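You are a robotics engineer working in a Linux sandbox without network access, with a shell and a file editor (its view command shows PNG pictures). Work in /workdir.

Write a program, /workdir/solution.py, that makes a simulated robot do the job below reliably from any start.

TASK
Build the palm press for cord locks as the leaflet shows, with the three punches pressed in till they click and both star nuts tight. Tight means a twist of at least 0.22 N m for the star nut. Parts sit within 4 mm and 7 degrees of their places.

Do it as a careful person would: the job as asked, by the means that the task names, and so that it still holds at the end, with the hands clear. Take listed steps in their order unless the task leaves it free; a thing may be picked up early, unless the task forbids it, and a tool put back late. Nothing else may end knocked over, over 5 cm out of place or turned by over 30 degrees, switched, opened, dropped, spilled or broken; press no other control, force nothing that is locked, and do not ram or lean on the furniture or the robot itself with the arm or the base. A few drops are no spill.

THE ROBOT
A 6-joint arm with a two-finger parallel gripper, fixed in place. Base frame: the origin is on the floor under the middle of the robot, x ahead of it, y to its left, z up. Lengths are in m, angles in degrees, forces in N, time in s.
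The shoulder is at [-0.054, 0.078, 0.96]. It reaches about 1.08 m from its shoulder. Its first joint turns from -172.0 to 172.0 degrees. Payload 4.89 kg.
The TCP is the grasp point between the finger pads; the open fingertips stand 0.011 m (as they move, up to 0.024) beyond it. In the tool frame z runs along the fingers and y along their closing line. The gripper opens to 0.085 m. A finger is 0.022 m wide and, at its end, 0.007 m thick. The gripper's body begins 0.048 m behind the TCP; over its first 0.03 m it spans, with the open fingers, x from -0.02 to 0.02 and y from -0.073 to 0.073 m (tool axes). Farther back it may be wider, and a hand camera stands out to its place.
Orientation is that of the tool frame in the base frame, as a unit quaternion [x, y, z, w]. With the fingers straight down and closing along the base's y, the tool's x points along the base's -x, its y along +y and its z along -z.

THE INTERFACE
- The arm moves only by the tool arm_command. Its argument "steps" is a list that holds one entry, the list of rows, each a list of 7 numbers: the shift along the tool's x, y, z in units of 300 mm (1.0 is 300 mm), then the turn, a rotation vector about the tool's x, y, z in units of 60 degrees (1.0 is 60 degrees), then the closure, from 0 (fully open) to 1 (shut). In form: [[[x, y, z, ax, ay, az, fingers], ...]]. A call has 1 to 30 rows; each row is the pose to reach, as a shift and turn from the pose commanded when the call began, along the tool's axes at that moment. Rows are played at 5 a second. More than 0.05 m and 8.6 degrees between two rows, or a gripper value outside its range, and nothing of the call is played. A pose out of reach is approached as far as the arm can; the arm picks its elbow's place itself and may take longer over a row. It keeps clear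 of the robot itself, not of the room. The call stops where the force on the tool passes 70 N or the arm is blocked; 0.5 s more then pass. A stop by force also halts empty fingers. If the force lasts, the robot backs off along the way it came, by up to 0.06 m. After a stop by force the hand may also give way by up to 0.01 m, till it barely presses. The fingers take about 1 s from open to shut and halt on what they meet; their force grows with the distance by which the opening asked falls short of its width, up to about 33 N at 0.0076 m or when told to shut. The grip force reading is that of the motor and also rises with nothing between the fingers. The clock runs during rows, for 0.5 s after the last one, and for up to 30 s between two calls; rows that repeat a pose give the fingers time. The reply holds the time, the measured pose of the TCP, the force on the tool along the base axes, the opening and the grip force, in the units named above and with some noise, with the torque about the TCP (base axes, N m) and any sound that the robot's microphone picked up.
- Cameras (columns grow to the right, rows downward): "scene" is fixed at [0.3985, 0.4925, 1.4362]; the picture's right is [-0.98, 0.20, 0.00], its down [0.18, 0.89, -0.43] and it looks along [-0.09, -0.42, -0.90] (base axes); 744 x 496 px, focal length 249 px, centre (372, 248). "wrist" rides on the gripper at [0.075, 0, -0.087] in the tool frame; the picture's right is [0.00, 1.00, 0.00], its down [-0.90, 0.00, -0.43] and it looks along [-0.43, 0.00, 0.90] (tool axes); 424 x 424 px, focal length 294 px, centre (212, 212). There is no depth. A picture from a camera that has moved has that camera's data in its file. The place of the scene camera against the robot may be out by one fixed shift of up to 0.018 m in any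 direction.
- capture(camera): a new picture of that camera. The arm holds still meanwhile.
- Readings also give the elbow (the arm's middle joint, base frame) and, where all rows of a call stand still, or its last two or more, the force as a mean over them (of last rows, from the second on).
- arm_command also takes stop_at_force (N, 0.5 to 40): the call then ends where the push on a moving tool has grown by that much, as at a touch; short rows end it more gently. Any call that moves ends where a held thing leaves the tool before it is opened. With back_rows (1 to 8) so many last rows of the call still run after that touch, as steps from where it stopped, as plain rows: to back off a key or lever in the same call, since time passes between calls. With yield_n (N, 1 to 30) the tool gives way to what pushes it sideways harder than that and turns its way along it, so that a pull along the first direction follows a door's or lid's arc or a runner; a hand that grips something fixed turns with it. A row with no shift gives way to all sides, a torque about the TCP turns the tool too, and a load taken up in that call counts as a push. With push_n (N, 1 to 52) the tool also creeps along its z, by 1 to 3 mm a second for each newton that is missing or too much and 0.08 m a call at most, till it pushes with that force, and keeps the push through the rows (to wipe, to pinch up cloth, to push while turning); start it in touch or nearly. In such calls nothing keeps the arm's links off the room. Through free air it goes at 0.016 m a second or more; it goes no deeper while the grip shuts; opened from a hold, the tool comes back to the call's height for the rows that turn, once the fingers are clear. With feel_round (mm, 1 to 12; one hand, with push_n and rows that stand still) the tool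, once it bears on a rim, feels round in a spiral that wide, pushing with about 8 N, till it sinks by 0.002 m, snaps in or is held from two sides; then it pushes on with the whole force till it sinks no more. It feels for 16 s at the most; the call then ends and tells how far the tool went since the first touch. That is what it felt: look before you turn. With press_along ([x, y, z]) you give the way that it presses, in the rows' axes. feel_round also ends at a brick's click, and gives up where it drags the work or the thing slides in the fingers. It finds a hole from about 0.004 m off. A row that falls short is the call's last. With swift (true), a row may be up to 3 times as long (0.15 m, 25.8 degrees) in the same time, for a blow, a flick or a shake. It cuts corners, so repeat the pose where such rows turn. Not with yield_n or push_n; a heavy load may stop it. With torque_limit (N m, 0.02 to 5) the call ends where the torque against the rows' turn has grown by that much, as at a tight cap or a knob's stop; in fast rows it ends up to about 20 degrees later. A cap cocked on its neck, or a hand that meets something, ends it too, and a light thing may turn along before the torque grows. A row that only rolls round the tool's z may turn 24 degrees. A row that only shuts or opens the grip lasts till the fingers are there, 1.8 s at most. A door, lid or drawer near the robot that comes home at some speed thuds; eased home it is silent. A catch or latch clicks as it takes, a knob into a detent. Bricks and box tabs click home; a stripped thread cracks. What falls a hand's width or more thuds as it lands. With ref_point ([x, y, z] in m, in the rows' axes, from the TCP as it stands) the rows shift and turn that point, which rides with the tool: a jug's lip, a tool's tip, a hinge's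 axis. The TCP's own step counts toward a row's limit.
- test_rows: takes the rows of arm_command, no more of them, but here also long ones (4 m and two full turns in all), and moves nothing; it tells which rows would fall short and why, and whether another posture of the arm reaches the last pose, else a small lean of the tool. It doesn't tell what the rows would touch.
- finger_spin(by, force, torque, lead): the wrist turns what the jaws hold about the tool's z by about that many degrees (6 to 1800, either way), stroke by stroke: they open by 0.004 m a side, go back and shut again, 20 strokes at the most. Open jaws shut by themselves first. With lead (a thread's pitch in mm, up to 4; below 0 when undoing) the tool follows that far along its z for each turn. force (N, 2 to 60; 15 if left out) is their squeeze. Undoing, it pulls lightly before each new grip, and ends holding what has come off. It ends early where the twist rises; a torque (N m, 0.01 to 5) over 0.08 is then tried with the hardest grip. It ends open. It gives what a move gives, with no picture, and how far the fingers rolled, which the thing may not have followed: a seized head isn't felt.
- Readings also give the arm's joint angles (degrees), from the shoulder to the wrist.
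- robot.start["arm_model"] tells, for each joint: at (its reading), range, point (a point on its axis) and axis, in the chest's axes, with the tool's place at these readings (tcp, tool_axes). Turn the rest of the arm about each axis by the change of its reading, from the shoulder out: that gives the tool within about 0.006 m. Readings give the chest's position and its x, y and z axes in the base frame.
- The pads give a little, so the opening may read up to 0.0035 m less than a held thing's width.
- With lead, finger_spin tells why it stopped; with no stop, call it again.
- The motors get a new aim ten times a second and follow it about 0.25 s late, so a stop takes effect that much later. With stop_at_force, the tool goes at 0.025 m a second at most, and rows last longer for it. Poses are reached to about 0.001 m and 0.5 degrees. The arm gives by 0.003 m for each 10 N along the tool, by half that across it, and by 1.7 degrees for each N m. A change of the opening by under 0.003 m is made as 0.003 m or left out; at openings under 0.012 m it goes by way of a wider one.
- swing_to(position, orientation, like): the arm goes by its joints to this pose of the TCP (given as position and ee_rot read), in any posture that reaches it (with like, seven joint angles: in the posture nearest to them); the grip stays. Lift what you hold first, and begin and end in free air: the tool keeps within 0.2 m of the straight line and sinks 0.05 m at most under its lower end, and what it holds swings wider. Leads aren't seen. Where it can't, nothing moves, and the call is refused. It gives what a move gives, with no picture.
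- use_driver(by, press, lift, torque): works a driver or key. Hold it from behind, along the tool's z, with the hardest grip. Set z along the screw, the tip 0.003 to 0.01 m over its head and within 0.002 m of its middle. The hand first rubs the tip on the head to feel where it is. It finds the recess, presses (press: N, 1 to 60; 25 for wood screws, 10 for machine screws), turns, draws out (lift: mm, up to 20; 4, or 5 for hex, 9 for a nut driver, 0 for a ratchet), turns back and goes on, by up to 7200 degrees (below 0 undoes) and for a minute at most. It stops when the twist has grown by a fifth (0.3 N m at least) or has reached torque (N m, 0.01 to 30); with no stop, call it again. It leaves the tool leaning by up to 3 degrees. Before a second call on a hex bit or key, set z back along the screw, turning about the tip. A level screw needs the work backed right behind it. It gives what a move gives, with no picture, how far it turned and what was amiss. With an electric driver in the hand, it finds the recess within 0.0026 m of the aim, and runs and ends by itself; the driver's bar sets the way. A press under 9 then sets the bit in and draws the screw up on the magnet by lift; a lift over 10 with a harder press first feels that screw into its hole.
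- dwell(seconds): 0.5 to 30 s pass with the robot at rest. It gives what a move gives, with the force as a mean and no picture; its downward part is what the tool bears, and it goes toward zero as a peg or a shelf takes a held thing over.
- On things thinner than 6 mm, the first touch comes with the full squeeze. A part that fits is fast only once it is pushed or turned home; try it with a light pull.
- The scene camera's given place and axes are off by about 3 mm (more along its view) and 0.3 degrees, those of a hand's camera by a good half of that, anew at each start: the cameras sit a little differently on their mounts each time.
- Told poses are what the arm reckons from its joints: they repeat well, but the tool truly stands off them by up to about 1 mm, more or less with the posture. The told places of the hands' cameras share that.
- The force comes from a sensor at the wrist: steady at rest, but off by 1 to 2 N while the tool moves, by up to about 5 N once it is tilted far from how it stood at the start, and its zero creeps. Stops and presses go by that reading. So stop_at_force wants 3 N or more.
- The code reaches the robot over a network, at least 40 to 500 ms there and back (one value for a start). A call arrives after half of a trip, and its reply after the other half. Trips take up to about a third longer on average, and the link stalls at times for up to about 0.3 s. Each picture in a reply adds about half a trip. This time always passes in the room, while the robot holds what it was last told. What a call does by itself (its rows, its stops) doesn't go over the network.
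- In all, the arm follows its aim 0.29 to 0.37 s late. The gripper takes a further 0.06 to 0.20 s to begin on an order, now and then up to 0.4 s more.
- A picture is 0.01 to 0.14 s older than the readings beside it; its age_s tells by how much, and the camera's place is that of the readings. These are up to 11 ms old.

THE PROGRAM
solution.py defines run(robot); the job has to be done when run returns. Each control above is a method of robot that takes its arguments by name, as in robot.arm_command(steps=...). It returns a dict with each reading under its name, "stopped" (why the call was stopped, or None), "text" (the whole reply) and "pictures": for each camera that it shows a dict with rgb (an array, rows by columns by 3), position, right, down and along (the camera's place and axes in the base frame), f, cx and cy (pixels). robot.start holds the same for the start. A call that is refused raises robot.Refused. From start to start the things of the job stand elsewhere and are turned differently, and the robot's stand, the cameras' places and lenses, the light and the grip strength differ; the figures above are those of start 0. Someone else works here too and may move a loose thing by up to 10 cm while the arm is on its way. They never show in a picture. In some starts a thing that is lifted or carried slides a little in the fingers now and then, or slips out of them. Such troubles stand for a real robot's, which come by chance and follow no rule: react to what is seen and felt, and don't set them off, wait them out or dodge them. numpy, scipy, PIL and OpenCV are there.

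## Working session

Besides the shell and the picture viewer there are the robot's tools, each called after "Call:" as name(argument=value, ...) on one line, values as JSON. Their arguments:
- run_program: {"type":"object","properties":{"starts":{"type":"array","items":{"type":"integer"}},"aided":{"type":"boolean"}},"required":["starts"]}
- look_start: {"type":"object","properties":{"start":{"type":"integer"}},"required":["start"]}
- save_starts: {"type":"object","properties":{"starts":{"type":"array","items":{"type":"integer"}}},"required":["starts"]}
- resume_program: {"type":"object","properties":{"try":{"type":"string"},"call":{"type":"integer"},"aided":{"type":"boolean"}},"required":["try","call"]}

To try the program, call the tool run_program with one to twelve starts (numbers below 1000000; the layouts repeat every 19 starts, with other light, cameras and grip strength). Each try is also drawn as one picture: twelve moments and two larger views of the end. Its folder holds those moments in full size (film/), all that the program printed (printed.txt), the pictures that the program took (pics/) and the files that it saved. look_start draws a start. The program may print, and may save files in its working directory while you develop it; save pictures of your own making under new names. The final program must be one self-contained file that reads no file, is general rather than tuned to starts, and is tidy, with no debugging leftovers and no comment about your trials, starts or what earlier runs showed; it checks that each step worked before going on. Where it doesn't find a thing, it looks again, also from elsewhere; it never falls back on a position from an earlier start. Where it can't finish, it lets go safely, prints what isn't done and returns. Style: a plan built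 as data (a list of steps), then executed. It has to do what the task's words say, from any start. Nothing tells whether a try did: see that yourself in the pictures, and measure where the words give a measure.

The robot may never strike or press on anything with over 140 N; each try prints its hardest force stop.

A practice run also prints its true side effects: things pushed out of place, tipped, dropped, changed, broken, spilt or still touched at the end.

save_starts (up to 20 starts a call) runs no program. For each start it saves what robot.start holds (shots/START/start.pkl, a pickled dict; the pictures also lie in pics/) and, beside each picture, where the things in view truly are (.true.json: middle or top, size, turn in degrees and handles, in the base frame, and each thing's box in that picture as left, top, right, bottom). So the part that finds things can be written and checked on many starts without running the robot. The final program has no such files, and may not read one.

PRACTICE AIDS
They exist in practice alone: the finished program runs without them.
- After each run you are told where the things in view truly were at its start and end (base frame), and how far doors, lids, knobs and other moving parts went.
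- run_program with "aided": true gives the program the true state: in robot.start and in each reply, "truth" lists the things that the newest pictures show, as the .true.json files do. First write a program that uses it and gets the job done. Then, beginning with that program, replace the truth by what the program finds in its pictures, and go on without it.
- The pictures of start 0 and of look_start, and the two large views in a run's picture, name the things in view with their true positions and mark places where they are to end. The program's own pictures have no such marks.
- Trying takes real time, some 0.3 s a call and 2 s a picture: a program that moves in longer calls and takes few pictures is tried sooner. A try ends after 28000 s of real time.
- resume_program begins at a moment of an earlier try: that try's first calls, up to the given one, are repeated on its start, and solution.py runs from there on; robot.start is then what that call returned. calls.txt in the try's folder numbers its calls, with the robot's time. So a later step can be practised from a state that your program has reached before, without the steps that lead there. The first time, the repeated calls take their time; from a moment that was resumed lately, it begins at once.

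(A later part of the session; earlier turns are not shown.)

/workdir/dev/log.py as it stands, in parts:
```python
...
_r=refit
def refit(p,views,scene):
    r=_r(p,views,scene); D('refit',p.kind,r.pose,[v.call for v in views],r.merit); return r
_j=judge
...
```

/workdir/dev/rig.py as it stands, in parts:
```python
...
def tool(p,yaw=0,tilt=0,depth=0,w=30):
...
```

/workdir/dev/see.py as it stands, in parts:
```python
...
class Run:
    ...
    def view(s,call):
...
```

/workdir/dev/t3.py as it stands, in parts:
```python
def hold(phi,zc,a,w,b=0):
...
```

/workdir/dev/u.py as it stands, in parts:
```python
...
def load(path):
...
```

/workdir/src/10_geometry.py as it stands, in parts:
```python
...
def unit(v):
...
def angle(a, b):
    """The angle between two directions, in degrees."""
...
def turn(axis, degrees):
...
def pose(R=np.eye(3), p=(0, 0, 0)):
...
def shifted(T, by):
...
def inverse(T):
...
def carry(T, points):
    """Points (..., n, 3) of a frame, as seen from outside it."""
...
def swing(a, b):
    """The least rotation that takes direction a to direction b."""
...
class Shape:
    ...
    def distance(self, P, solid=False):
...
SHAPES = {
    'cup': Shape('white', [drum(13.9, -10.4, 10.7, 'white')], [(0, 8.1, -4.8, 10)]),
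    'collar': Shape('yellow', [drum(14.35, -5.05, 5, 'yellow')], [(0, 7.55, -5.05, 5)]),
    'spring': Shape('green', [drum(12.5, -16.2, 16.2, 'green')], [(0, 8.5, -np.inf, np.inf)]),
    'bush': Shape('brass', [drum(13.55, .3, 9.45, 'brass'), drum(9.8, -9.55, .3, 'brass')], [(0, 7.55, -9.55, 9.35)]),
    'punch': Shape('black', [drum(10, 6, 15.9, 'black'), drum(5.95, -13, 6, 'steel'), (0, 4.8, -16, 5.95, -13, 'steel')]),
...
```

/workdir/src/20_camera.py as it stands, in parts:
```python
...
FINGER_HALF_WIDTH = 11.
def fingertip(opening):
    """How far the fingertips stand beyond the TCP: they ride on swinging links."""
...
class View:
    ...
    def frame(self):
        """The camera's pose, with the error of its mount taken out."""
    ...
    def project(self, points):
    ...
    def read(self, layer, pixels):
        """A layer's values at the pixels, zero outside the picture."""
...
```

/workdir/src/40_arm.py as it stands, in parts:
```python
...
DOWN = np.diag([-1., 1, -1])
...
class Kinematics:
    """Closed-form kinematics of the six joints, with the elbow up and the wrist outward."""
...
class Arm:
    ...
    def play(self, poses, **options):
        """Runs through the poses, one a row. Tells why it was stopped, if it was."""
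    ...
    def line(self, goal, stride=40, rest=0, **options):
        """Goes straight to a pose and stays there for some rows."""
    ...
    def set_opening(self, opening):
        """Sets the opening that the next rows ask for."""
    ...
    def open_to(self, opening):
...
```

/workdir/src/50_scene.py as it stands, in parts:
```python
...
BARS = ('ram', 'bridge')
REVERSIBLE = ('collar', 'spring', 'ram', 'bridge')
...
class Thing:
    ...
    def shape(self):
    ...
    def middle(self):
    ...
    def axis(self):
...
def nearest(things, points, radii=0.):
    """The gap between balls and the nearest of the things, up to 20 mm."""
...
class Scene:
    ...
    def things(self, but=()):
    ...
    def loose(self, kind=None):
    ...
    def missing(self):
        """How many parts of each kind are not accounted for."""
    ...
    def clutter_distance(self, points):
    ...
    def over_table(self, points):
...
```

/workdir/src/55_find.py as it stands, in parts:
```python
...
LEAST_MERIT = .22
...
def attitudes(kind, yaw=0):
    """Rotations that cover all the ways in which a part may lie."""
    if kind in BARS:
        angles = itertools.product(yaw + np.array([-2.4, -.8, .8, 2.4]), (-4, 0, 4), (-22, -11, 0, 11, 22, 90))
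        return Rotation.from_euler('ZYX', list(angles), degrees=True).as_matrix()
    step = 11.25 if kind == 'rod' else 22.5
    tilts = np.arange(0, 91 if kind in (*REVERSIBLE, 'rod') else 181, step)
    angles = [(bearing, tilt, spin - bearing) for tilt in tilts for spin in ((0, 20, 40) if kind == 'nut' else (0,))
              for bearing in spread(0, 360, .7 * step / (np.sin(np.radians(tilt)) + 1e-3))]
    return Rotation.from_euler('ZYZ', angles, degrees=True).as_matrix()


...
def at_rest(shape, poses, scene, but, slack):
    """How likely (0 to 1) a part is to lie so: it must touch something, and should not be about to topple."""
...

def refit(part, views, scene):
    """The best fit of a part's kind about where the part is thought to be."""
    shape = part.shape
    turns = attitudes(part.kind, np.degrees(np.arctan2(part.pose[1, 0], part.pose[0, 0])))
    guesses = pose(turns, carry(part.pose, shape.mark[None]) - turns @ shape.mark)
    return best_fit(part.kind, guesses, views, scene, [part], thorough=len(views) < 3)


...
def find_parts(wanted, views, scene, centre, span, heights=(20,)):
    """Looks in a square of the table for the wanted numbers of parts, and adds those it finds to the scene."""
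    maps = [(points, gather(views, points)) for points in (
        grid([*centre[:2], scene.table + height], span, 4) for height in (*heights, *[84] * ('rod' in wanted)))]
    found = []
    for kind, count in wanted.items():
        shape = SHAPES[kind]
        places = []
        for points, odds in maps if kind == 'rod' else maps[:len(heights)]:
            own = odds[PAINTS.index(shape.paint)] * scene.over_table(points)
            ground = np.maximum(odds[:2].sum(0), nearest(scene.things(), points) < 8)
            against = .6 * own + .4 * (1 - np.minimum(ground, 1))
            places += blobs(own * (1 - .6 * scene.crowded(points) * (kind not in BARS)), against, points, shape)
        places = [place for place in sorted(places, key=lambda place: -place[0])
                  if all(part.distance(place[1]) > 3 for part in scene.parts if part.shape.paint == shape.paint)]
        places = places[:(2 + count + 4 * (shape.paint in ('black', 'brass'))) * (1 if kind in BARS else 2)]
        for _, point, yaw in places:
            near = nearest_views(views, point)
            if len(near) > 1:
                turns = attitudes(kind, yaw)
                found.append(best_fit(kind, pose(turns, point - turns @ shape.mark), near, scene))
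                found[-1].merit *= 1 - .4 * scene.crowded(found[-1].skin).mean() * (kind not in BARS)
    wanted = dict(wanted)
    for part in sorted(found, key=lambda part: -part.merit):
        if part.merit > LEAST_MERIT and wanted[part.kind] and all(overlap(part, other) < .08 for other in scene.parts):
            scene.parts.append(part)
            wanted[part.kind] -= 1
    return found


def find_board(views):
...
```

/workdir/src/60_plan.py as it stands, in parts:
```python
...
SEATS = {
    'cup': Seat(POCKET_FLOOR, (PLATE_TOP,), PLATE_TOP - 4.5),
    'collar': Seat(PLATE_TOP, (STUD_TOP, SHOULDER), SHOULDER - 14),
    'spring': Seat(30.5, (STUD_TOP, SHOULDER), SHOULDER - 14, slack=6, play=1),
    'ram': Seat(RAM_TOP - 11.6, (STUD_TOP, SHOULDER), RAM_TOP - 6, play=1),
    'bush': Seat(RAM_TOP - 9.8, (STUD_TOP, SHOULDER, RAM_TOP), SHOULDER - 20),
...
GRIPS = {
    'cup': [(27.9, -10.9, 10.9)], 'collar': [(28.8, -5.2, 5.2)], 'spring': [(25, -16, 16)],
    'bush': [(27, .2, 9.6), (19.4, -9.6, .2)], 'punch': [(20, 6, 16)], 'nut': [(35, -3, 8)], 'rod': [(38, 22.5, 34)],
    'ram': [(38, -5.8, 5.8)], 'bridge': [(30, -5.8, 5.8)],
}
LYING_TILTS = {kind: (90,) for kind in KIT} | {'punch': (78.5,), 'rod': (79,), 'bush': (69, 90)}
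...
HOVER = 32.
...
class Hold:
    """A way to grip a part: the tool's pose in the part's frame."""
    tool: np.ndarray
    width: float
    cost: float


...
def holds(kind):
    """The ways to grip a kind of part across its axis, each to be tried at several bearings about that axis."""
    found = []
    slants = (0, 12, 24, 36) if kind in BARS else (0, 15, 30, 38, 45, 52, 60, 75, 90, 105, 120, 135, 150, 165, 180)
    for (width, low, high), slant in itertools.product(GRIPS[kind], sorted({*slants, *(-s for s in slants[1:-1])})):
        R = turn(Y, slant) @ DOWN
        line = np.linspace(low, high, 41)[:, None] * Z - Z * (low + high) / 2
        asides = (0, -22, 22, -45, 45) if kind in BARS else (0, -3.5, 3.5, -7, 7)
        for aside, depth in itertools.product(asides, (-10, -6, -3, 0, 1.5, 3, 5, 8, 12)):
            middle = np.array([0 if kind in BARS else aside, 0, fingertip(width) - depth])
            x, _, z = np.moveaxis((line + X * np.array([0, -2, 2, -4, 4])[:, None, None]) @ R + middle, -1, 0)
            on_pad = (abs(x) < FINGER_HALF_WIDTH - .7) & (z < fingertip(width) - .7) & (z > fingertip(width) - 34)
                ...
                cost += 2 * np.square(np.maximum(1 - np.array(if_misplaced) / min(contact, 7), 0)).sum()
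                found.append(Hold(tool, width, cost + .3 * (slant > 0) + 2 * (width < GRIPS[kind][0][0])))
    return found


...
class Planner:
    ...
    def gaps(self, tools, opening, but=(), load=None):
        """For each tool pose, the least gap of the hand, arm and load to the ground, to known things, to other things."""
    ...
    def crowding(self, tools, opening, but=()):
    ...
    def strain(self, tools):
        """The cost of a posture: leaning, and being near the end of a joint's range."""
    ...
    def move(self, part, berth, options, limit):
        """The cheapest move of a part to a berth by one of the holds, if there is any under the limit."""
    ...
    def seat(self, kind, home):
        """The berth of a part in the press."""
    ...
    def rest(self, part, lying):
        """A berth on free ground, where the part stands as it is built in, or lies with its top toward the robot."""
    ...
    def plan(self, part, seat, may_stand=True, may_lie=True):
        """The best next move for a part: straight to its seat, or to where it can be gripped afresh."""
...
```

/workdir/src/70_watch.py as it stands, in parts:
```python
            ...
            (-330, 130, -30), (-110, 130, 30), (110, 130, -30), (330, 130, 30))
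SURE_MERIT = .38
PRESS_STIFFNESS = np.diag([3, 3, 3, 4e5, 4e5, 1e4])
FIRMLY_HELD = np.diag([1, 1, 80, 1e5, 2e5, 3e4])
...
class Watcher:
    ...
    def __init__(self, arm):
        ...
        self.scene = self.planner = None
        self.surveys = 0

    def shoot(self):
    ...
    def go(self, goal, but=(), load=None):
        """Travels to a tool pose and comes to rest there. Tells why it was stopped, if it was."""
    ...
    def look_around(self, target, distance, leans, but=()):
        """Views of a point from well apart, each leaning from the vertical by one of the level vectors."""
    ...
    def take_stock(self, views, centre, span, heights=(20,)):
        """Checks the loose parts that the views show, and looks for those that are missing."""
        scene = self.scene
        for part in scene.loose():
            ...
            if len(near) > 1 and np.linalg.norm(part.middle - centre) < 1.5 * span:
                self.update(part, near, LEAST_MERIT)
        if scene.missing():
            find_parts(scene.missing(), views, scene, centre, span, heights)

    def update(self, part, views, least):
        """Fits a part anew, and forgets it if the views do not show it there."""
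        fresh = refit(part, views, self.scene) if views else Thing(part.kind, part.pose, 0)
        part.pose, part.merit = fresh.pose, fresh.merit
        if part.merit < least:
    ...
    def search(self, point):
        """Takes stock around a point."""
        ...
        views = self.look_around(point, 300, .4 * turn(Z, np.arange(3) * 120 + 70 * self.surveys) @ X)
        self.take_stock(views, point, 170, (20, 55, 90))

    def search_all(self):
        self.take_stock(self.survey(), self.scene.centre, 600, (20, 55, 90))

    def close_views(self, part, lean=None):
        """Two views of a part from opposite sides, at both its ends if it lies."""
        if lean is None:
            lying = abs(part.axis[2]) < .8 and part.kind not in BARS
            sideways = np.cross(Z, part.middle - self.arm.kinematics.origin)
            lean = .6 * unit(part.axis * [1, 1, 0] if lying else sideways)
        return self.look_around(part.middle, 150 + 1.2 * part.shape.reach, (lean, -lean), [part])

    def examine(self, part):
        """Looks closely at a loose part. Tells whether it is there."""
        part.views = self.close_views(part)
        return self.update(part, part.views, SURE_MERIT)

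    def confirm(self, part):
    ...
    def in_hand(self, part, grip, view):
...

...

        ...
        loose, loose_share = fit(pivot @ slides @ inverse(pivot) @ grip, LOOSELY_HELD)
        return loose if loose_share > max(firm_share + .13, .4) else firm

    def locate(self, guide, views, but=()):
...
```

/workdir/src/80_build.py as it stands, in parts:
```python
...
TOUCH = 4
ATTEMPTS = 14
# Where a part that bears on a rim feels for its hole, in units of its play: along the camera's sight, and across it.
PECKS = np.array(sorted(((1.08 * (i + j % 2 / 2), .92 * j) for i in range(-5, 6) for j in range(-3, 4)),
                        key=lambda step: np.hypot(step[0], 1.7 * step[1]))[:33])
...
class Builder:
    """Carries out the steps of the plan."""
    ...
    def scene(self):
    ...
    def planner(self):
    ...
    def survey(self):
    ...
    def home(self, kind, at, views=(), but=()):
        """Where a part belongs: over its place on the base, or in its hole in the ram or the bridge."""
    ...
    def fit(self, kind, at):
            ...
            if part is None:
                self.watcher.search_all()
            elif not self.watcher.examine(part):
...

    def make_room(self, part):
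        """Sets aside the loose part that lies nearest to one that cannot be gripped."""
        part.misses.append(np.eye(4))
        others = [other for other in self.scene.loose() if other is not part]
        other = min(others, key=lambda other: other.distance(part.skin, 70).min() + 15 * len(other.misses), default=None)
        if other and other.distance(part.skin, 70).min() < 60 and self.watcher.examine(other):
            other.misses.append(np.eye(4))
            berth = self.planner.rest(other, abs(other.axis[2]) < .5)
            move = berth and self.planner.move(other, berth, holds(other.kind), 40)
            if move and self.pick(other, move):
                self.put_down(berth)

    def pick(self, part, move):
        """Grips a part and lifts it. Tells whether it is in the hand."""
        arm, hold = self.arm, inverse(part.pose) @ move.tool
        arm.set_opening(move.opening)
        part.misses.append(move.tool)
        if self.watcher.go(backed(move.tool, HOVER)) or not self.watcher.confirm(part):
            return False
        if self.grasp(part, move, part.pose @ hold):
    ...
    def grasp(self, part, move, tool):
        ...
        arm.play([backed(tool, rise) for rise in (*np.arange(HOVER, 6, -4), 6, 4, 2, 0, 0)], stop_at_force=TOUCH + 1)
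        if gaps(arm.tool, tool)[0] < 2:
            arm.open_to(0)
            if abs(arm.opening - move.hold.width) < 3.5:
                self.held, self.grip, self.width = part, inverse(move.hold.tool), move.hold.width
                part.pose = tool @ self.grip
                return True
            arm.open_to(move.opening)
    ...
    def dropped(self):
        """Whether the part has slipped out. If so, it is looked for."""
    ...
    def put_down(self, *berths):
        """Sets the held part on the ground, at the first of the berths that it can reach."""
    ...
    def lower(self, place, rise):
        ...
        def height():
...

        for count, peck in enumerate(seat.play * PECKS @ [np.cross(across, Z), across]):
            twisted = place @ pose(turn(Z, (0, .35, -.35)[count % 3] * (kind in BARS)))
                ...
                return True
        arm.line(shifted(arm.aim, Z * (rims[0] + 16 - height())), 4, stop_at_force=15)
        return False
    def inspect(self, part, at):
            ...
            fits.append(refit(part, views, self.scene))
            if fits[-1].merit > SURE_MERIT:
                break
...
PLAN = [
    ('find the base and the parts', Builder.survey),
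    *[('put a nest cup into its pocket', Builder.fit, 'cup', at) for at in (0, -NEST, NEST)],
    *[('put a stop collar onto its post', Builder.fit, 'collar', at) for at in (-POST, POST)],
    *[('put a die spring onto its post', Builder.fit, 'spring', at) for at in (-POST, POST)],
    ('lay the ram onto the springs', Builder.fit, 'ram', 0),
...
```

View /workdir/view/a.png

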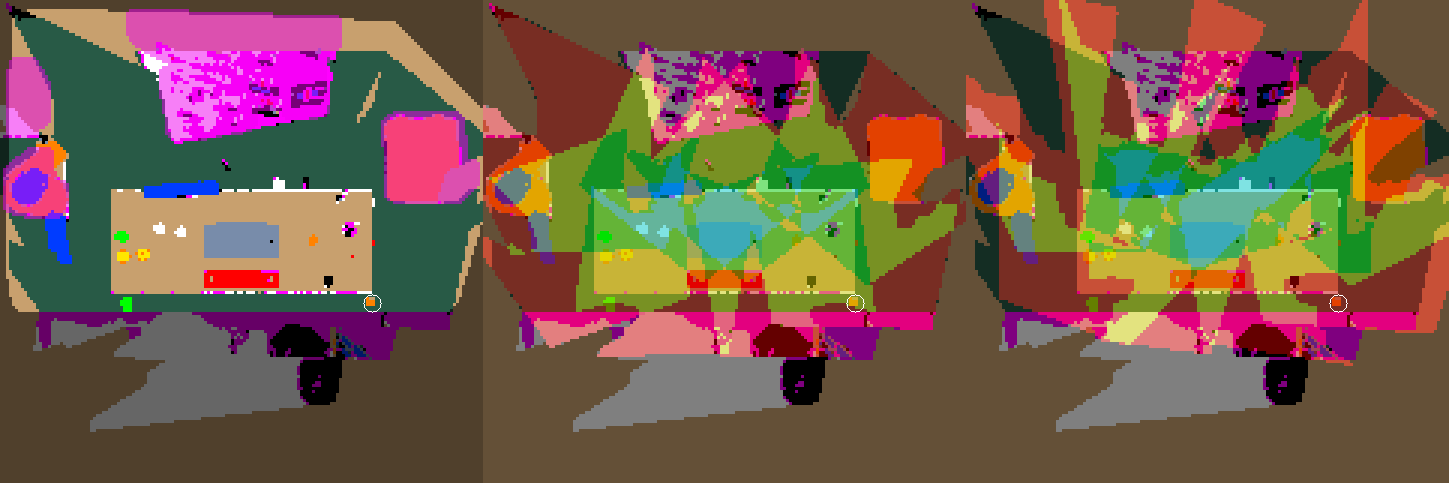

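```bash
cd /workdir/dev && export OMP_NUM_THREADS=1 OPENBLAS_NUM_THREADS=1 && grep -A14 "^\[416\] STEP" ../runs/020_start78/log.txt | cut -c1-170; grep -A3 "^\[482\] STEP" ../runs/020_start78/log.txt | cut -c1-170; grep -E "examine punch|plan|pick" ../runs/020_start93/log.txt | sed -n '/punch/,$p' | head -24 | cut -c1-130; python3 see.py 020_start78 484:r 486:r 486 && cp ../view/a.png ../view/b.png && python3 see.py 020_start93 204 207 207:p 297 299 299:r && python3 -c "
import cv2,numpy as np
cv2.imwrite('../view/a.png',np.vstack([cv2.imread('../view/b.png'),cv2.imread('../view/a.png')]))"
```

```text
[416] STEP punch -40 cpu 107s wall 1515s pics 124
[421]  examine punch [746.8  99.5 758.7] t80 m0.61 moved 2.3  [419, 421]
[421]  plan seat c12 lean 44 w20+10 3s
[423]  confirm [-0.1  0.2 -0.1] s0.69 p0.49 ERR[-0.3 -0.4  0.6] t78/78 
[426]  pick True w20.7
[427]     STOP stopped in row 4: the held thing left the tool; the commanded pose is now the measured one [741.9 121.2 906.7] [2.4 0.8 1.5]
[436] stock 170 17 missing {} []
[436]  DROPPED
[440]  examine punch [741.5 119.4 765.7] t180 m0.57 moved 0.3  [438, 440]
[440]  plan None
[440]  MAKE ROOM
[444]  examine punch [741.  148.6 759.1] t82 m0.60 moved 0.4  [442, 444]
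[448]  confirm [-0.2  0.2 -0.2] s0.72 p0.48 ERR[-0.2 -0.3  0.9] t78/78 
[451]  pick True w20.7
[454]  in hand [ 0.6 -0.4  0. ] [ 0.  -0.  -0.1] ['s0.66 p0.62'] w20.7 ERR[-0.7  0.3  1. ] t78/78
[482] STEP punch 40 cpu 125s wall 1739s pics 142
[486]  examine punch [741.5 119.3 765.7] t180 m0.58 moved 0.1  [484, 486]
[486]  plan None
[486]  MAKE ROOM
[279]  examine punch [745.2  86.1 758.5] t81 m0.53 moved 0.7  [276, 279]
[279]  plan seat c7 lean 21 w20+10 2s
[285]  pick True w20.7
[299]  examine punch [770.9 258.4 756.6] t113 m0.33 moved 2.9 GONE [297, 299]
[309]  examine punch [853.5 167.  750.4] t82 m0.64 moved 1.3  [307, 309]
[309]  plan seat c6 lean 22 w20+10 2s
[314]  pick True w20.7
[332]  examine punch [770.3 259.6 755.2] t108 m0.34 moved 2.7 GONE [330, 332]
[343]  examine punch [749.8   5.3 759.4] t80 m0.48 moved 0.5  [340, 343]
[343]  plan seat c10 lean 31 w20+10 2s
[348]  pick True w20.7
[362]  examine punch [769.7 259.2 756. ] t108 m0.50 moved 1.5  [360, 362]
[362]  plan park c14 lean 7 w20+10 2s
[367]  pick True w20.7
[378]  examine punch [528.2 497.3 759. ] t82 m0.59 moved 3.7  [376, 378]
[378]  plan seat c3 lean 44 w20+10 1s
[383]  pick True w20.4
[419]  examine punch [785.1  85.9 750.2] t80 m0.58 moved 1.0  [417, 419]
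[419]  plan seat c4 lean 28 w20+10 1s
[424]  pick True w20.7
[444]  plan seat c0 lean 4 w30+10 0s
[450]  pick True w30.0
[467]  plan seat c0 lean 0 w35+10 0s
[472]  pick True w34.8
```

View /workdir/view/a.png

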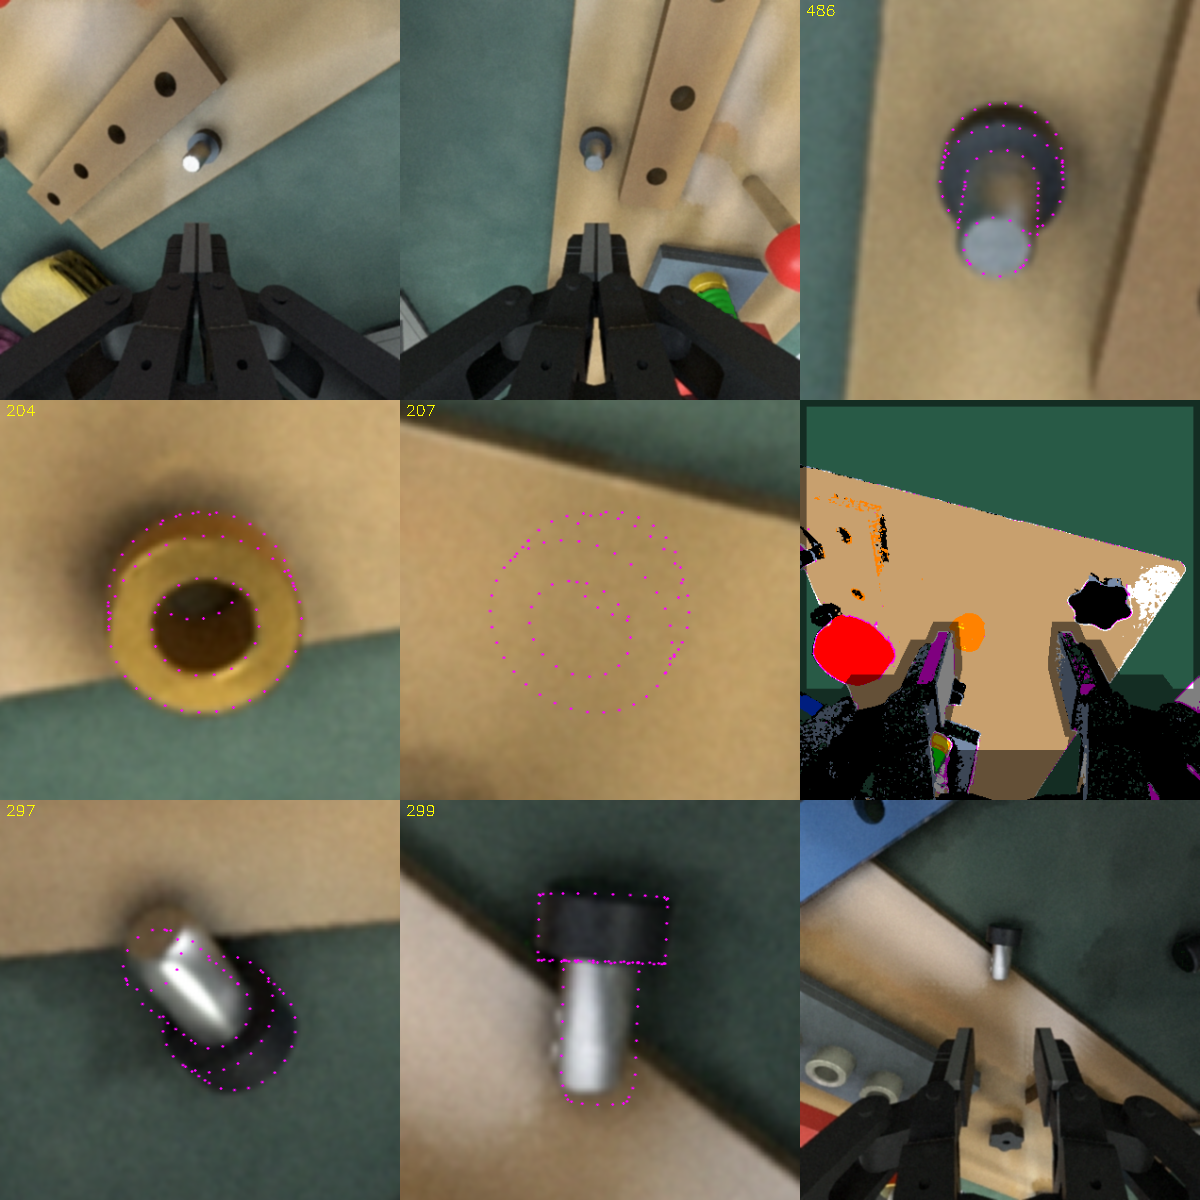

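```bash
cd /workdir/dev && export OMP_NUM_THREADS=1 OPENBLAS_NUM_THREADS=1 && sed -n '/^\[200\] STEP/,/^\[362\] STEP/p' ../runs/020_start76/log.txt | grep -v locate | cut -c1-170; sed -n '/^\[162\] STEP/,/ home ram/p' ../runs/020_start94/log.txt | grep -v -E "locate|stock" | cut -c1-150; sed -n '/^\[312\]  DROP/,/ home punch/p' ../runs/020_start88/log.txt | grep -v -E "locate|stock" | cut -c1-150
```

```text
[200] STEP bush -78 cpu 67s wall 832s pics 61
[205]  examine bush [499.4   8.9 750.4] t178 m0.64 moved 5.0  [203, 205]
[205]  plan park c20 lean 43 w19.4+10 3s
[207]  confirm [-0.   0.1  0.1] s0.61 p0.61 ERR[ 0.4 -1.1  0.5] t180/180 
[210]  pick True w19.2
[213]  in hand [-0.4 -0.8 -3.2] [-0.   0.5 -0. ] ['s0.41 p0.37', 's0.64 p0.56'] w19.2 ERR[3.2 0.8 2.2] t90/90
[213]  SET ASIDE
[221]  examine bush [561.5  87.2 759.5] t179 m0.74 moved 15.2  [219, 221]
[221]  plan park c19 lean 44 w27+10 3s
[223]  confirm [ 0.   0.1 -0.1] s0.65 p0.50 ERR[ 0.5 -0.7  0.4] t180/180 
[226]  pick True w27.6
[229]  in hand [-3.3 -0.8  2.4] [ 0.  -1.7  0. ] ['s0.53 p0.73', 's0.67 p0.71'] w27.6 ERR[-2.7 -2.   0.3] t88/90
[229]  SET ASIDE
[237]  examine bush [567.5  90.6 759.3] t179 m0.69 moved 9.7  [235, 237]
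[237]  plan park c19 lean 46 w27+10 3s
[239]  confirm [ 0.1  0.  -0. ] s0.71 p0.66 ERR[ 0.6 -0.3  0.3] t180/180 
[242]  pick True w26.8
[245]  in hand [-0.9 -0.4 -0. ] [-0.  -0.1 -0. ] ['s0.53 p0.73'] w26.8 ERR[-0.1 -1.6  0. ] t90/90
[253]  examine bush [580.4  98.9 764.1] t90 m0.69 moved 1.1  [250, 253]
[253]  plan seat c3 lean 45 w27+10 0s
[256]  confirm [-0.1  0.  -0. ] s0.65 p0.80 ERR[ 0.3 -1.1  1. ] t90/90 
[259]  pick True w26.8
[262]  in hand [-4.1 -0.8  3.7] [-0.   0.1  0.1] ['s0.49 p0.68', 's0.69 p0.76'] w26.8 ERR[0.8 3.1 0.5] t0/1
[264]  in hand [-0.1  0.  -0. ] [-0.  -0.   0.1] ['s0.67 p0.78'] w26.8 ERR[-2.6  2.3 -0.2] t0/0
[331]  lower False rise 15 calls 67 lean 45 end [-1.5  0.4 90.8] F [ 3.7  1.2 -3.5] hits [73.8, 75.2, 73.8, 74.4, 75.4, 51.3, 51.3, 52.2, 51.4, 52.9]
[333]  in hand [ 0. -0. -0.] [-0. -0.  0.] ['s0.67 p0.80'] w26.8 ERR[-1.6  3.2 -0.3] t0/0
[336]  in hand [ 0.1  0.  -0. ] [-0.  0.  0.] ['s0.67 p0.73'] w26.8 ERR[ 4.5 -0.5  0.8] t0/0
[343]  examine bush [597.7 119.2 759.4] t1 m0.75 moved 2.9  [341, 343]
[343]  plan seat c0 lean 1 w27+10 0s
[345]  confirm [-0.1 -0.   0.1] s0.79 p0.76 ERR[ 0.6 -0.8  0.4] t0/0 
[348]  pick True w26.8
[350]  in hand [-0.1 -1.  -0. ] [-0.  -0.1  0. ] ['s0.70 p0.84'] w26.8 ERR[ 0.6 -0.6  0.6] t0/0
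[355]  lower True rise 11 calls 5 lean 0 end [ 0.4  1.1 10.7] F [-0.7 -1.1  0.1] hits [48.1, 51.3, 10.7]
[362]  home bush [681.1 220.7 826.3] t0 m0.52 off [-0.1  0.1  0.1] 
[362] STEP bush 78 cpu 86s wall 1668s pics 86
[162] STEP ram 0 cpu 65s wall 684s pics 54
[166]  examine ram [652.  298.4 755.9] t1 m0.72 moved 0.7  [164, 166]
[166]  plan seat c7 lean 1 w38+5 1s
[169]  confirm [0.2 0.1 0. ] s0.77 p0.97 ERR[ 0.1 -0.5  0.9] t0/0 
[171]  grasp False None [(array([0.1, 0.6, 4.9]), array([-0.3, -0.3,  0.7]), 'stopped in row 11: the force on the tool changed by as much ')]
[171]  pick False w43.2
[181]  examine ram [652.2 298.2 756.7] t2 m0.71 moved 0.5  [179, 181]
[181]  plan seat c6 lean 2 w38+5 1s
[183]  confirm [-0.2  0.1 -0.3] s0.72 p0.97 ERR[-0.1 -0.7  1.4] t2/0 
[185]  grasp False None [(array([ 0.3, -0.6,  5.4]), array([-0.5,  0.1,  1.4]), 'stopped in row 11: the force on the tool changed by as much ')]
[185]  pick False w43.2
[195]  examine ram [652.  298.3 756. ] t0 m0.68 moved 0.2  [193, 195]
[195]  plan seat c12 lean 0 w38+5 1s
[197]  confirm [ 0.1  0.2 -0. ] s0.77 p0.97 ERR[ 0.1 -0.6  1. ] t0/0 
[199]  grasp False None [(array([ 0.1, -0.1,  3.7]), array([-0.8,  0.1,  1. ]), 'stopped in row 12: the force on the tool changed by as much ')]
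[199]  pick False w43.2
[209]  examine ram [652.2 298.2 756.4] t2 m0.73 moved 0.6  [207, 209]
[209]  plan seat c11 lean 2 w38+5 1s
[211]  confirm [-0.3  0.1 -0.3] s0.75 p0.97 ERR[-0.1 -0.8  1.1] t1/0 
[214]  pick True w37.9
[219]  in hand [ 0.6 -0.7  0.8] [ 0.2 -0.  -0. ] ['s0.71 p0.96'] w37.9 ERR[-0.1 -0.4  1.6] t0/2
[222]  lower True rise 0 calls 3 lean 0 end [0.9 0.1 2.1] F [ 0.   0.2 -1.1] hits [1.9]
[228]  home ram [729.4 249.4 820.3] t1 m0.62 off [-0.3  0.2 -0. ] 0.1
[312]  DROPPED
[316]  examine punch [849.  133.1 750. ] t79 m0.70 moved 1.4  [314, 316]
[316]  plan seat c4 lean 34 w20+10 1s
[318]  confirm [ 0.1 -0.  -0. ] s0.62 p0.70 ERR[0.1 1.1 1. ] t78/78 
[321]  pick True w20.8
[323]  in hand [-0.2  0.3  0. ] [ 0.1 -0.1 -0.2] ['s0.67 p0.44'] w20.3 ERR[-1.9  0.3  1.2] t0/3
[350]  lower True rise 12 calls 27 lean 45 end [-2.8 -1.6 11.1] F [-1.4  1.2 -1.2] hits [21.5, 21.2, 21.5, 21.3, 21.6, 21.4, 21.6, 20.2, 21.6, 19.9]
[356]  home punch [682.4 250.6 821.4] t5 m0.63 off [ 0.6 -0.3  1.2] 
```

```bash
cd /workdir && python3 - <<'E'
def sub(f,a,b):
    s=open(f).read(); assert s.count(a)==1,(f,a,s.count(a)); open(f,'w').write(s.replace(a,b))
p='src/60_plan.py'
sub(p,"""    'bush': [(27, .2, 9.6), (19.4, -9.6, .2)], 'punch': [(20, 6, 16)], 'nut': [(35, -3, 8)], 'rod': [(38, 22.5, 34)],
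    'ram': [(38, -5.8, 5.8)], 'bridge': [(30, -5.8, 5.8)],
""","""    'bush': [(27, .2, 9.6), (19.4, -9.6, .2)], 'punch': [(20, 6, 16), (12, -13, 6)], 'nut': [(35, -3, 8)],
    'rod': [(38, 22.5, 34), (12, -5, 22.5)], 'ram': [(38, -5.8, 5.8)], 'bridge': [(30, -5.8, 5.8)],
""")
sub(p,'''    """A way to grip a part: the tool's pose in the part's frame."""
    tool: np.ndarray
    width: float
    cost: float
''','''    """A way to grip a part: the tool's pose in the part's frame, and by how much the tool may fall short of it."""
    tool: np.ndarray
    width: float
    cost: float
    leeway: float = 2.5
''')
sub(p,"found.append(Hold(tool, width, cost + .3 * (slant > 0) + 2 * (width < GRIPS[kind][0][0])))","cost += .3 * (slant > 0) + 2 * (width < GRIPS[kind][0][0])\n                found.append(Hold(tool, width, cost, np.clip(contact - 4.5, 2.5, 6 if slant == 0 else 2.5)))")
f='src/55_find.py'
sub(f,"def refit(part, views, scene):","def refit(part, views, scene, thorough=True):")
sub(f,"thorough=len(views) < 3)","thorough)")
sub(f,'''    """Looks in a square of the table for the wanted numbers of parts, and adds those it finds to the scene."""''','''    """Looks in a square of the table for the wanted numbers of parts, and adds those it finds to the scene.

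    Gives the points, the likeliest first, that have the paint of a part that is still wanted.
    """''')
sub(f,"    found = []\n    for kind, count in wanted.items():","    found, hints = [], []\n    for kind, count in wanted.items():")
sub(f,'''        places = places[:(2 + count''','''        hints += [(contrast, point, kind) for contrast, point, _ in places]
        places = places[:(2 + count''')
sub(f,'''            wanted[part.kind] -= 1
    return found
''','''            wanted[part.kind] -= 1
    return [point for _, point, kind in sorted(hints, key=lambda hint: -hint[0])
            if wanted[kind] and all(part.distance(point) > 3 for part in scene.parts)]
''')
w='src/70_watch.py'
sub(w,"        self.surveys = 0\n","        self.surveys, self.followed = 0, []\n")
sub(w,'''        """Checks the loose parts that the views show, and looks for those that are missing."""''','''        """Checks the loose parts that the views show and looks for the missing ones. Gives points that hint at more."""''')
sub(w,'''                self.update(part, near, LEAST_MERIT)
        if scene.missing():
            find_parts(scene.missing(), views, scene, centre, span, heights)

    def update(self, part, views, least):
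        """Fits a part anew, and forgets it if the views do not show it there."""
        fresh = refit(part, views, self.scene) if views else Thing(part.kind, part.pose, 0)
''','''                self.update(part, near, LEAST_MERIT, thorough=len(near) < 3)
        return find_parts(scene.missing(), views, scene, centre, span, heights) if scene.missing() else []

    def update(self, part, views, least, thorough=True):
        """Fits a part anew, and forgets it if the views do not show it there."""
        fresh = refit(part, views, self.scene, thorough) if views else Thing(part.kind, part.pose, 0)
''')
sub(w,'''    def search_all(self):
        self.take_stock(self.survey(), self.scene.centre, 600, (20, 55, 90))
''','''    def search_all(self, kind):
        """Takes stock of the whole table, then follows up new hints till a part of a kind turns up."""
        count = len(self.followed)
        for hint in self.take_stock(self.survey(), self.scene.centre, 600, (20, 55, 90)):
            if self.scene.loose(kind) or len(self.followed) > count + 2:
                break
            if all(np.linalg.norm((hint - point)[:2]) > 60 for point in self.followed[-12:]):
                self.followed.append(hint)
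                self.search(hint)
''')
sub(w,'''    def close_views(self, part, lean=None):
        """Two views of a part from opposite sides, at both its ends if it lies."""
        if lean is None:
            lying = abs(part.axis[2]) < .8 and part.kind not in BARS
            sideways = np.cross(Z, part.middle - self.arm.kinematics.origin)
            lean = .6 * unit(part.axis * [1, 1, 0] if lying else sideways)
        return self.look_around(part.middle, 150 + 1.2 * part.shape.reach, (lean, -lean), [part])

    def examine(self, part):
        """Looks closely at a loose part. Tells whether it is there."""
        part.views = self.close_views(part)
        return self.update(part, part.views, SURE_MERIT)
''','''    def close_views(self, part, lean):
        """Two views of a part from opposite sides."""
        return self.look_around(part.middle, 150 + 1.2 * part.shape.reach, (lean, -lean), [part])

    def examine(self, part):
        """Looks closely at a loose part, at both its ends if it lies, and from more sides if in doubt or if a grip on
        it has failed. Tells whether it is there."""
        lying = abs(part.axis[2]) < .8 and part.kind not in BARS
        lean = .6 * unit(part.axis * [1, 1, 0] if lying else np.cross(Z, part.middle - self.arm.kinematics.origin))
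        part.views = self.close_views(part, lean)
        if not self.update(part, part.views, .15):
            return False
        if part.merit > SURE_MERIT and not part.misses:
            return True
        part.views += self.close_views(part, np.cross(Z, lean))
        return self.update(part, part.views, FAIR_MERIT)
''')
sub(w,"SURE_MERIT = .38\n","FAIR_MERIT, SURE_MERIT = .3, .42\n")
sub(w,"        return loose if loose_share > max(firm_share + .13, .4) else firm\n","""        outlines = view.project(carry(view.tool @ np.array([firm, loose]), part.shape.creases))
        distinct = np.linalg.norm(outlines[0] - outlines[1], axis=-1).mean() > 2.5
        return loose if distinct and loose_share > max(firm_share + .13, .4) else firm
""")
b='src/80_build.py'
sub(b,"self.watcher.search_all()","self.watcher.search_all(kind)")
sub(b,'''        if gaps(arm.tool, tool)[0] < 2:
            arm.open_to(0)
            if abs(arm.opening - move.hold.width) < 3.5:
                self.held, self.grip, self.width = part, inverse(move.hold.tool), move.hold.width
                part.pose = tool @ self.grip
''','''        if gaps(arm.tool, tool)[0] < move.hold.leeway:
            arm.open_to(0)
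            if abs(arm.opening - move.hold.width) < 3.5:
                part.pose = tool @ inverse(move.hold.tool)
                reached = tool if gaps(arm.tool, tool)[0] < 1.5 else arm.tool
                self.held, self.grip, self.width = part, inverse(reached) @ part.pose, move.hold.width
''')
sub(b,"if fits[-1].merit > SURE_MERIT:","if fits[-1].merit > FAIR_MERIT:")
s=open(b).read(); i=s.index("        for count, peck in enumerate("); j=s.index("        arm.line(shifted(arm.aim, Z * (rims[0] + 16")
s=s[:i]+'''        count, deepest, centre = 0, np.inf, np.zeros(3)
        while count < len(PECKS):
            twisted = place @ pose(turn(Z, (0, .35, -.35)[count % 3] * (kind in BARS)))
            aside = centre + seat.play * PECKS[count] @ [np.cross(across, Z), across]
            heights = [min(height() + 2.2 * (count > 0), rims[0] + 10)]
            while heights[-1] > lowest:
                heights.append(max(lowest, heights[-1] - np.clip(abs(heights[-1] - rims).min() - 1.5, .8, 4.5)))
            tools = [shifted(twisted, aside + Z * (h - seat.home)) @ inverse(self.grip) for h in heights]
            arm.play([shifted(arm.aim, Z * 2.2), tools[0], *tools] if count else tools, stop_at_force=TOUCH)
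            if self.dropped():
                return False
            if height() < seat.caught:
                return True
            count += 1
            if height() < deepest - 2.5:
                on_rim = abs(height() - rims).min() < 2.5 or height() > rims[0]
                centre = aside if on_rim else ((arm.tool @ self.grip) - place)[:3, 3] * [1, 1, 0]
                count, deepest = int(on_rim), height()
'''+s[j:]
open(b,'w').write(s)
sub('dev/log.py',"def refit(p,views,scene):\n    r=_r(p,views,scene)","def refit(p,views,scene,*a):\n    r=_r(p,views,scene,*a)")
E
sed -n '/def lower/,/def inspect/p' src/80_build.py
```

```text
    def lower(self, place, rise):
        """Lowers the held part past its rims, feeling for the hole where it bears on one. Tells whether it is caught."""
        arm, kind = self.arm, self.held.kind
        seat, underside = SEATS[kind], Z[None] * SHAPES[kind].bottom
        rims, lowest = np.array([*seat.rims, seat.home]), seat.home + rise - 1
        floor = carry(place, underside)[0, 2] - seat.home
        across = unit(arm.aim[:3, 1] * [1, 1, 0])

        def height():
            return carry(arm.tool @ self.grip, underside)[0, 2] - floor

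        count, deepest, centre = 0, np.inf, np.zeros(3)
        while count < len(PECKS):
            twisted = place @ pose(turn(Z, (0, .35, -.35)[count % 3] * (kind in BARS)))
            aside = centre + seat.play * PECKS[count] @ [np.cross(across, Z), across]
            heights = [min(height() + 2.2 * (count > 0), rims[0] + 10)]
            while heights[-1] > lowest:
                heights.append(max(lowest, heights[-1] - np.clip(abs(heights[-1] - rims).min() - 1.5, .8, 4.5)))
            tools = [shifted(twisted, aside + Z * (h - seat.home)) @ inverse(self.grip) for h in heights]
            arm.play([shifted(arm.aim, Z * 2.2), tools[0], *tools] if count else tools, stop_at_force=TOUCH)
            if self.dropped():
                return False
            if height() < seat.caught:
                return True
            count += 1
            if height() < deepest - 2.5:
                on_rim = abs(height() - rims).min() < 2.5 or height() > rims[0]
                centre = aside if on_rim else ((arm.tool @ self.grip) - place)[:3, 3] * [1, 1, 0]
                count, deepest = int(on_rim), height()
        arm.line(shifted(arm.aim, Z * (rims[0] + 16 - height())), 4, stop_at_force=15)
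        return False

    def inspect(self, part, at):
```

```bash
cd /workdir && sed -i 's/if fits\[-1\].merit > FAIR_MERIT:/if fits[-1].merit > SURE_MERIT:/' src/80_build.py && cd dev && export OMP_NUM_THREADS=1 OPENBLAS_NUM_THREADS=1 && cat > tdrop.py <<'E'
"""random dropped poses -> is there a plan?"""
from see import *
rng=np.random.default_rng(int(sys.argv[1])); runs=sorted(glob.glob('/workdir/runs/020*')); stat={}; bad=[]
steps=[s for s in PLAN]; t0=time.time()
while time.time()-t0<float(sys.argv[2]):
    d=rng.choice(runs); f=rng.choice(sorted(glob.glob(d+'/state*.pkl'))); st=pickle.load(open(f,'rb')); step=steps[st['step']]
    if step[1] is not Builder.fit: continue
    kind,at=step[2:]; R=Run.__new__(Run); R.d=d; sc=R.scene(int(f[-8:-4])); pl=Planner(sc,Kinematics(pickle.load(open(d+'/start.pkl','rb'))))
    if not sc.loose(kind): continue
    p=sc.loose(kind)[0]; home=sc.base.pose@pose(p=[at,0,SEATS[kind].home-SHAPES[kind].bottom]); src=p.middle.copy()
    for _ in range(30):
        xy=src+(home[:3,3]-src)*rng.uniform(0,1.1)+rng.normal(0,30,3)
        tilt=rng.choice([0,0,90] if kind in BARS else [LYING_TILTS[kind][0]] if kind=='rod' else [180,78.5,78.5] if kind=='punch' else [0,180,180] if kind=='nut' else [0,0 if kind in REVERSIBLE else 180,*LYING_TILTS[kind]])
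        Rm=turn(Z,rng.uniform(0,360))@turn(X,float(tilt)); T=pose(Rm,[*xy[:2],900]); pts=np.r_[p.shape.skin,p.shape.creases]
        while (g:=sc.distance(carry(T,pts),[p]).min())>.2: T=shifted(T,-Z*g)
        low=carry(T,pts)[:,2].min()-sc.table
        if min(abs(low-h) for h in (0,8.8,27.1))<1 and sc.over_table(T[None,:3,3])[0] and at_rest(p.shape,T[None],sc,[p],4)[0]>.9 and sc.clutter_distance(T[None,:3,3])[0]>25: break
    else: continue
    p.pose=T; txt=''
    for n in range(4):
        m=pl.plan(p,pl.seat(kind,home))
        if m is None: txt+='N'; break
        txt+='S' if m.berth.entry else 'P'
        if m.berth.entry: break
        p.pose=m.place
    stat.setdefault(kind,[]).append(txt)
    if txt[-1]!='S':
        near=min(sc.things([p]),key=lambda t:t.distance(carry(T,pts)).min() + 20*(t.kind=='base' and low>20)); print(d[-2:],kind,f't{tilt}',txt,carry(inverse(sc.base.pose),T[None,:3,3])[0].round(0),'near',near.kind,near.built,near.distance(carry(T,pts)).min().round(1),flush=True); bad.append((f,kind,at,T))
from collections import Counter
print({k:dict(Counter(v)) for k,v in stat.items()}); pickle.dump(bad,open(f'bad{sys.argv[1]}.pkl','wb'))
E
(python3 tdrop.py 1 500 > o1.txt 2>&1 & python3 tdrop.py 2 500 > o2.txt 2>&1; wait); cat o1.txt o2.txt
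```

```text
Still running in the background as job /tmp/bash_jobs.1000/9e10feb02513 (pid 6309).
```

```bash
cd /workdir/dev; cat /tmp/bash_jobs.1000/9e10feb02513/rc; ps aux | grep tdrop | head; cat o1.txt o2.txt
```

```text
0
agent     6445  0.0  0.0   4320  2672 ?        S    06:07   0:00 grep tdrop
87 punch t78.5 N [-56. -57.   9.] near base True 1.6
78 ram t90 N [ 42. 103.  19.] near rack True 25.0
{'punch': {'PS': 2, 'N': 1, 'S': 3}, 'spring': {'S': 5, 'PS': 1}, 'bush': {'PS': 3, 'S': 1}, 'cup': {'S': 1, 'PPS': 1}, 'ram': {'N': 1}, 'nut': {'PPS': 2}, 'collar': {'S': 2}, 'rod': {'S': 1}, 'bridge': {'S': 1}}
91 ram t90 N [112. 129.  19.] near nut False 1.7
93 ram t90 N [ 4. 95. 19.] near base True 18.4
89 bridge t90 N [ -8. -86.  15.] near base True 2.6
93 ram t90 N [  6. 103.  19.] near rack True 25.0
89 ram t90 N [-13.  69.  19.] near base True 4.4
89 ram t0 N [41. 39. 24.] near cup True 4.2
94 bridge t0 N [ -5. -70.   6.] near base True 6.6
93 ram t90 N [ 9. 89. 19.] near base True 10.3
91 ram t90 N [63. 99. 19.] near nut False 13.0
90 ram t90 N [-12.  80.  19.] near base True 10.8
90 bush t69 N [ 357. -175.    4.] near rack True 25.0
{'spring': {'S': 10, 'PS': 1}, 'bush': {'PS': 7, 'S': 9, 'N': 1}, 'cup': {'PPS': 5, 'PS': 15, 'S': 14}, 'nut': {'PPS': 13, 'S': 3, 'PS': 2}, 'punch': {'PS': 13, 'S': 7}, 'ram': {'S': 6, 'N': 8}, 'collar': {'S': 10, 'PS': 3}, 'rod': {'S': 9}, 'bridge': {'N': 2, 'S': 1}}
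```

```bash
cd /workdir && python3 - <<'E'
def sub(f,a,b):
    s=open(f).read(); assert s.count(a)==1,(f,a,s.count(a)); open(f,'w').write(s.replace(a,b))
f='src/55_find.py'
sub(f,'''        angles = itertools.product(yaw + np.array([-2.4, -.8, .8, 2.4]), (-4, 0, 4), (-22, -11, 0, 11, 22, 90))
        return Rotation.from_euler('ZYX', list(angles), degrees=True).as_matrix()
''','''        angles = [(yaw + more, pitch, roll) for more in (-2.4, -.8, .8, 2.4) for pitch in range(-40, 41, 4)
                  for roll in ((-44, -22, -11, 0, 11, 22, 44, 90) if abs(pitch) < 5 else (0,))]
        return Rotation.from_euler('ZYX', angles, degrees=True).as_matrix()
''')
p='src/60_plan.py'
sub(p,"asides = (0, -22, 22, -45, 45) if","asides = (0, -22, 22, -45, 45, -65, 65) if")
open(p,'a').write('''
    def shove(self, part):
        """The push with the shut fingertips, as the tool's first and last pose, that gives a part most room."""
        scene, skin = self.scene, part.skin[::3]
        things, best = scene.things([part]), (np.inf, None)
        lengths = np.arange(0, 30 + .6 * part.shape.reach, 5)
        height = max(skin[:, 2].min() + 3.5, skin[:, 2].max() - 9)
        inward = unit((self.kinematics.origin + unit(scene.centre * [1, 1, 0]) * 620 - part.middle) * [1, 1, 0])
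        for way in turn(Z, np.degrees(np.arctan2(*part.pose[1::-1, 0 if part.kind in BARS else 2])) + np.arange(0, 360, 15)) @ X:
            moved = skin + Z * 1.5 + way * lengths[:, None, None]
            room = scene.distance(moved, [part]).min(1)
            free = (room > min(room[0], 1) - .7) & (scene.clutter_distance(moved).min(1) > 10)
            last = np.cumprod(free & scene.over_table(moved + way * 40).all(1)).sum() - 1
            if last < 3:
                continue
            gain = nearest(things, moved[last]).mean() - nearest(things, skin).mean() + lengths[last] / 20 + way @ inward
            gain += 8 * (way @ part.axis) ** 2 * (part.kind in BARS)
            in_line = skin[(abs((skin - part.middle) @ np.cross(Z, way)) < FINGER_HALF_WIDTH) & (skin[:, 2] > height - 2)]
            behind = ((in_line - part.middle) @ way).min(initial=0)
            for roll, lean in itertools.product((0, 90, 180, 270), (0, -20, 20)):
                R = turn(way, lean) @ np.c_[way, np.cross(Z, way), Z] @ turn(Z, roll) @ DOWN
                tip = np.r_[part.middle[:2], height + abs(lean) / 8] + way * (behind - 3 - (8 if roll % 180 else 11))
                first = pose(R, tip - R[:, 2] * fingertip(0))
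                tools = shifted(first, np.r_[way * lengths[:last + 1:2, None], [Z * 15, Z * HOVER]])
                cost = (self.strain(tools) + self.crowding(tools, 0, [part])).max() - gain + .5 * (roll % 180 == 0)
                cost += sum(4 * (gaps(first, missed)[0] < 12) for missed in part.misses)
                if cost < best[0]:
                    best = cost, (first, shifted(first, way * lengths[last]))
        return best[1]
''')
b='src/80_build.py'
s=open(b).read(); i=s.index("    def make_room("); j=s.index("    def pick(")
s=s[:i]+'''    def make_room(self, part):
        """Frees a part that cannot be gripped: sets aside a loose neighbour, or else shoves the part itself."""
        arm, watcher = self.arm, self.watcher
        for other in self.scene.loose():
            if other is not part and not other.misses and other.distance(part.skin).min() < 20 and watcher.examine(other):
                berth = self.planner.rest(other, abs(other.axis[2]) < .5 and other.kind not in BARS)
                move = berth and self.planner.move(other, berth, holds(other.kind), 40)
                if move and self.pick(other, move):
                    return self.put_down(berth)
        if push := self.planner.shove(part):
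            first, last = push
            part.misses.append(first)
            arm.set_opening(0)
            if not watcher.go(shifted(first, Z * HOVER)) and not arm.line(first, 3, stop_at_force=TOUCH + 1):
                arm.line(last, 4, stop_at_force=TOUCH + 2)
            arm.line(shifted(arm.aim, 4 * unit(first[:3, 3] - last[:3, 3]) + Z * HOVER), 8)
            watcher.search(arm.tool[:3, 3])

'''+s[j:]
open(b,'w').write(s)
sub(b,"ATTEMPTS = 14","ATTEMPTS = 20")
w='src/70_watch.py'
sub(w,"point, 170, (20, 55, 90))","point, 170, HEIGHTS)")
sub(w,"600, (20, 55, 90)):","600, HEIGHTS):")
sub(w,"FAIR_MERIT, SURE_MERIT =","# How high above the table a part that has fallen may lie.\nHEIGHTS = (20, 55, 90, 150)\nFAIR_MERIT, SURE_MERIT =")
E
cd dev; export OMP_NUM_THREADS=1 OPENBLAS_NUM_THREADS=1; cat > tshove.py <<'E'
from see import *
for f,kind,at,T in pickle.load(open('bad1.pkl','rb'))+pickle.load(open('bad2.pkl','rb')):
    d=os.path.dirname(f); R=Run.__new__(Run); R.d=d; sc=R.scene(int(f[-8:-4])); pl=Planner(sc,Kinematics(pickle.load(open(d+'/start.pkl','rb'))))
    p=sc.loose(kind)[0]; p.pose=T; home=sc.base.pose@pose(p=[at,0,SEATS[kind].home-SHAPES[kind].bottom]); txt=''
    for n in range(3):
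        t=time.time(); m=pl.plan(p,pl.seat(kind,home)); t1=time.time()-t
        if m: txt+=f' plan c{m.cost:.0f} {t1:.0f}s'; break
        t=time.time(); s=pl.shove(p)
        if not s: txt+=' no shove'; break
        v=s[1][:3,3]-s[0][:3,3]; txt+=f' shove {(v@sc.base.pose[:3,:3])[:2].round(0)} along axis {abs(unit(v)@p.axis):.1f} {t1:.0f}+{time.time()-t:.0f}s;'; p.pose=shifted(p.pose,v*.9)
        if kind in BARS and abs(unit(v)@p.axis)>.7: p.pose=pose(swing(p.axis,Z)@p.pose[:3,:3],[*p.middle[:2],sc.table+8.8+5.9])
    print(kind,f't{angle(T[:3,2],Z):.0f}',carry(inverse(sc.base.pose),T[None,:3,3])[0].round(0),txt,flush=True)
E
timeout 550 python3 tshove.py
```

```text
punch t78 [-56. -57.   9.]  no shove
ram t90 [ 42. 103.  19.]  shove [-3. 25.] along axis 1.0 0+1s; plan c1 0s
ram t90 [112. 129.  19.]  shove [ 12. -84.] along axis 0.0 0+0s; shove [-15.  -2.] along axis 1.0 0+0s; plan c7 1s
ram t90 [ 4. 95. 19.]  shove [ -4. -14.] along axis 1.0 0+1s; plan c3 0s
bridge t90 [ -8. -86.  15.]  shove [ 29. -80.] along axis 1.0 0+1s; plan c1 0s
ram t90 [  6. 103.  19.]  shove [-2. 30.] along axis 1.0 0+1s; plan c1 0s
ram t90 [-13.  69.  19.]  shove [-9. 54.] along axis 1.0 0+1s; plan c1 0s
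ram t0 [41. 39. 24.]  plan c7 1s
bridge t0 [ -5. -70.   6.]  shove [85. -3.] along axis 0.0 3+1s; plan c6 1s
ram t90 [ 9. 89. 19.]  shove [ 7. 24.] along axis 1.0 0+1s; plan c1 0s
ram t90 [63. 99. 19.]  shove [-4. 25.] along axis 1.0 0+1s; plan c1 0s
ram t90 [-12.  80.  19.]  shove [ 9. 44.] along axis 1.0 0+1s; plan c1 0s
bush t69 [ 357. -175.    4.]  no shove
```

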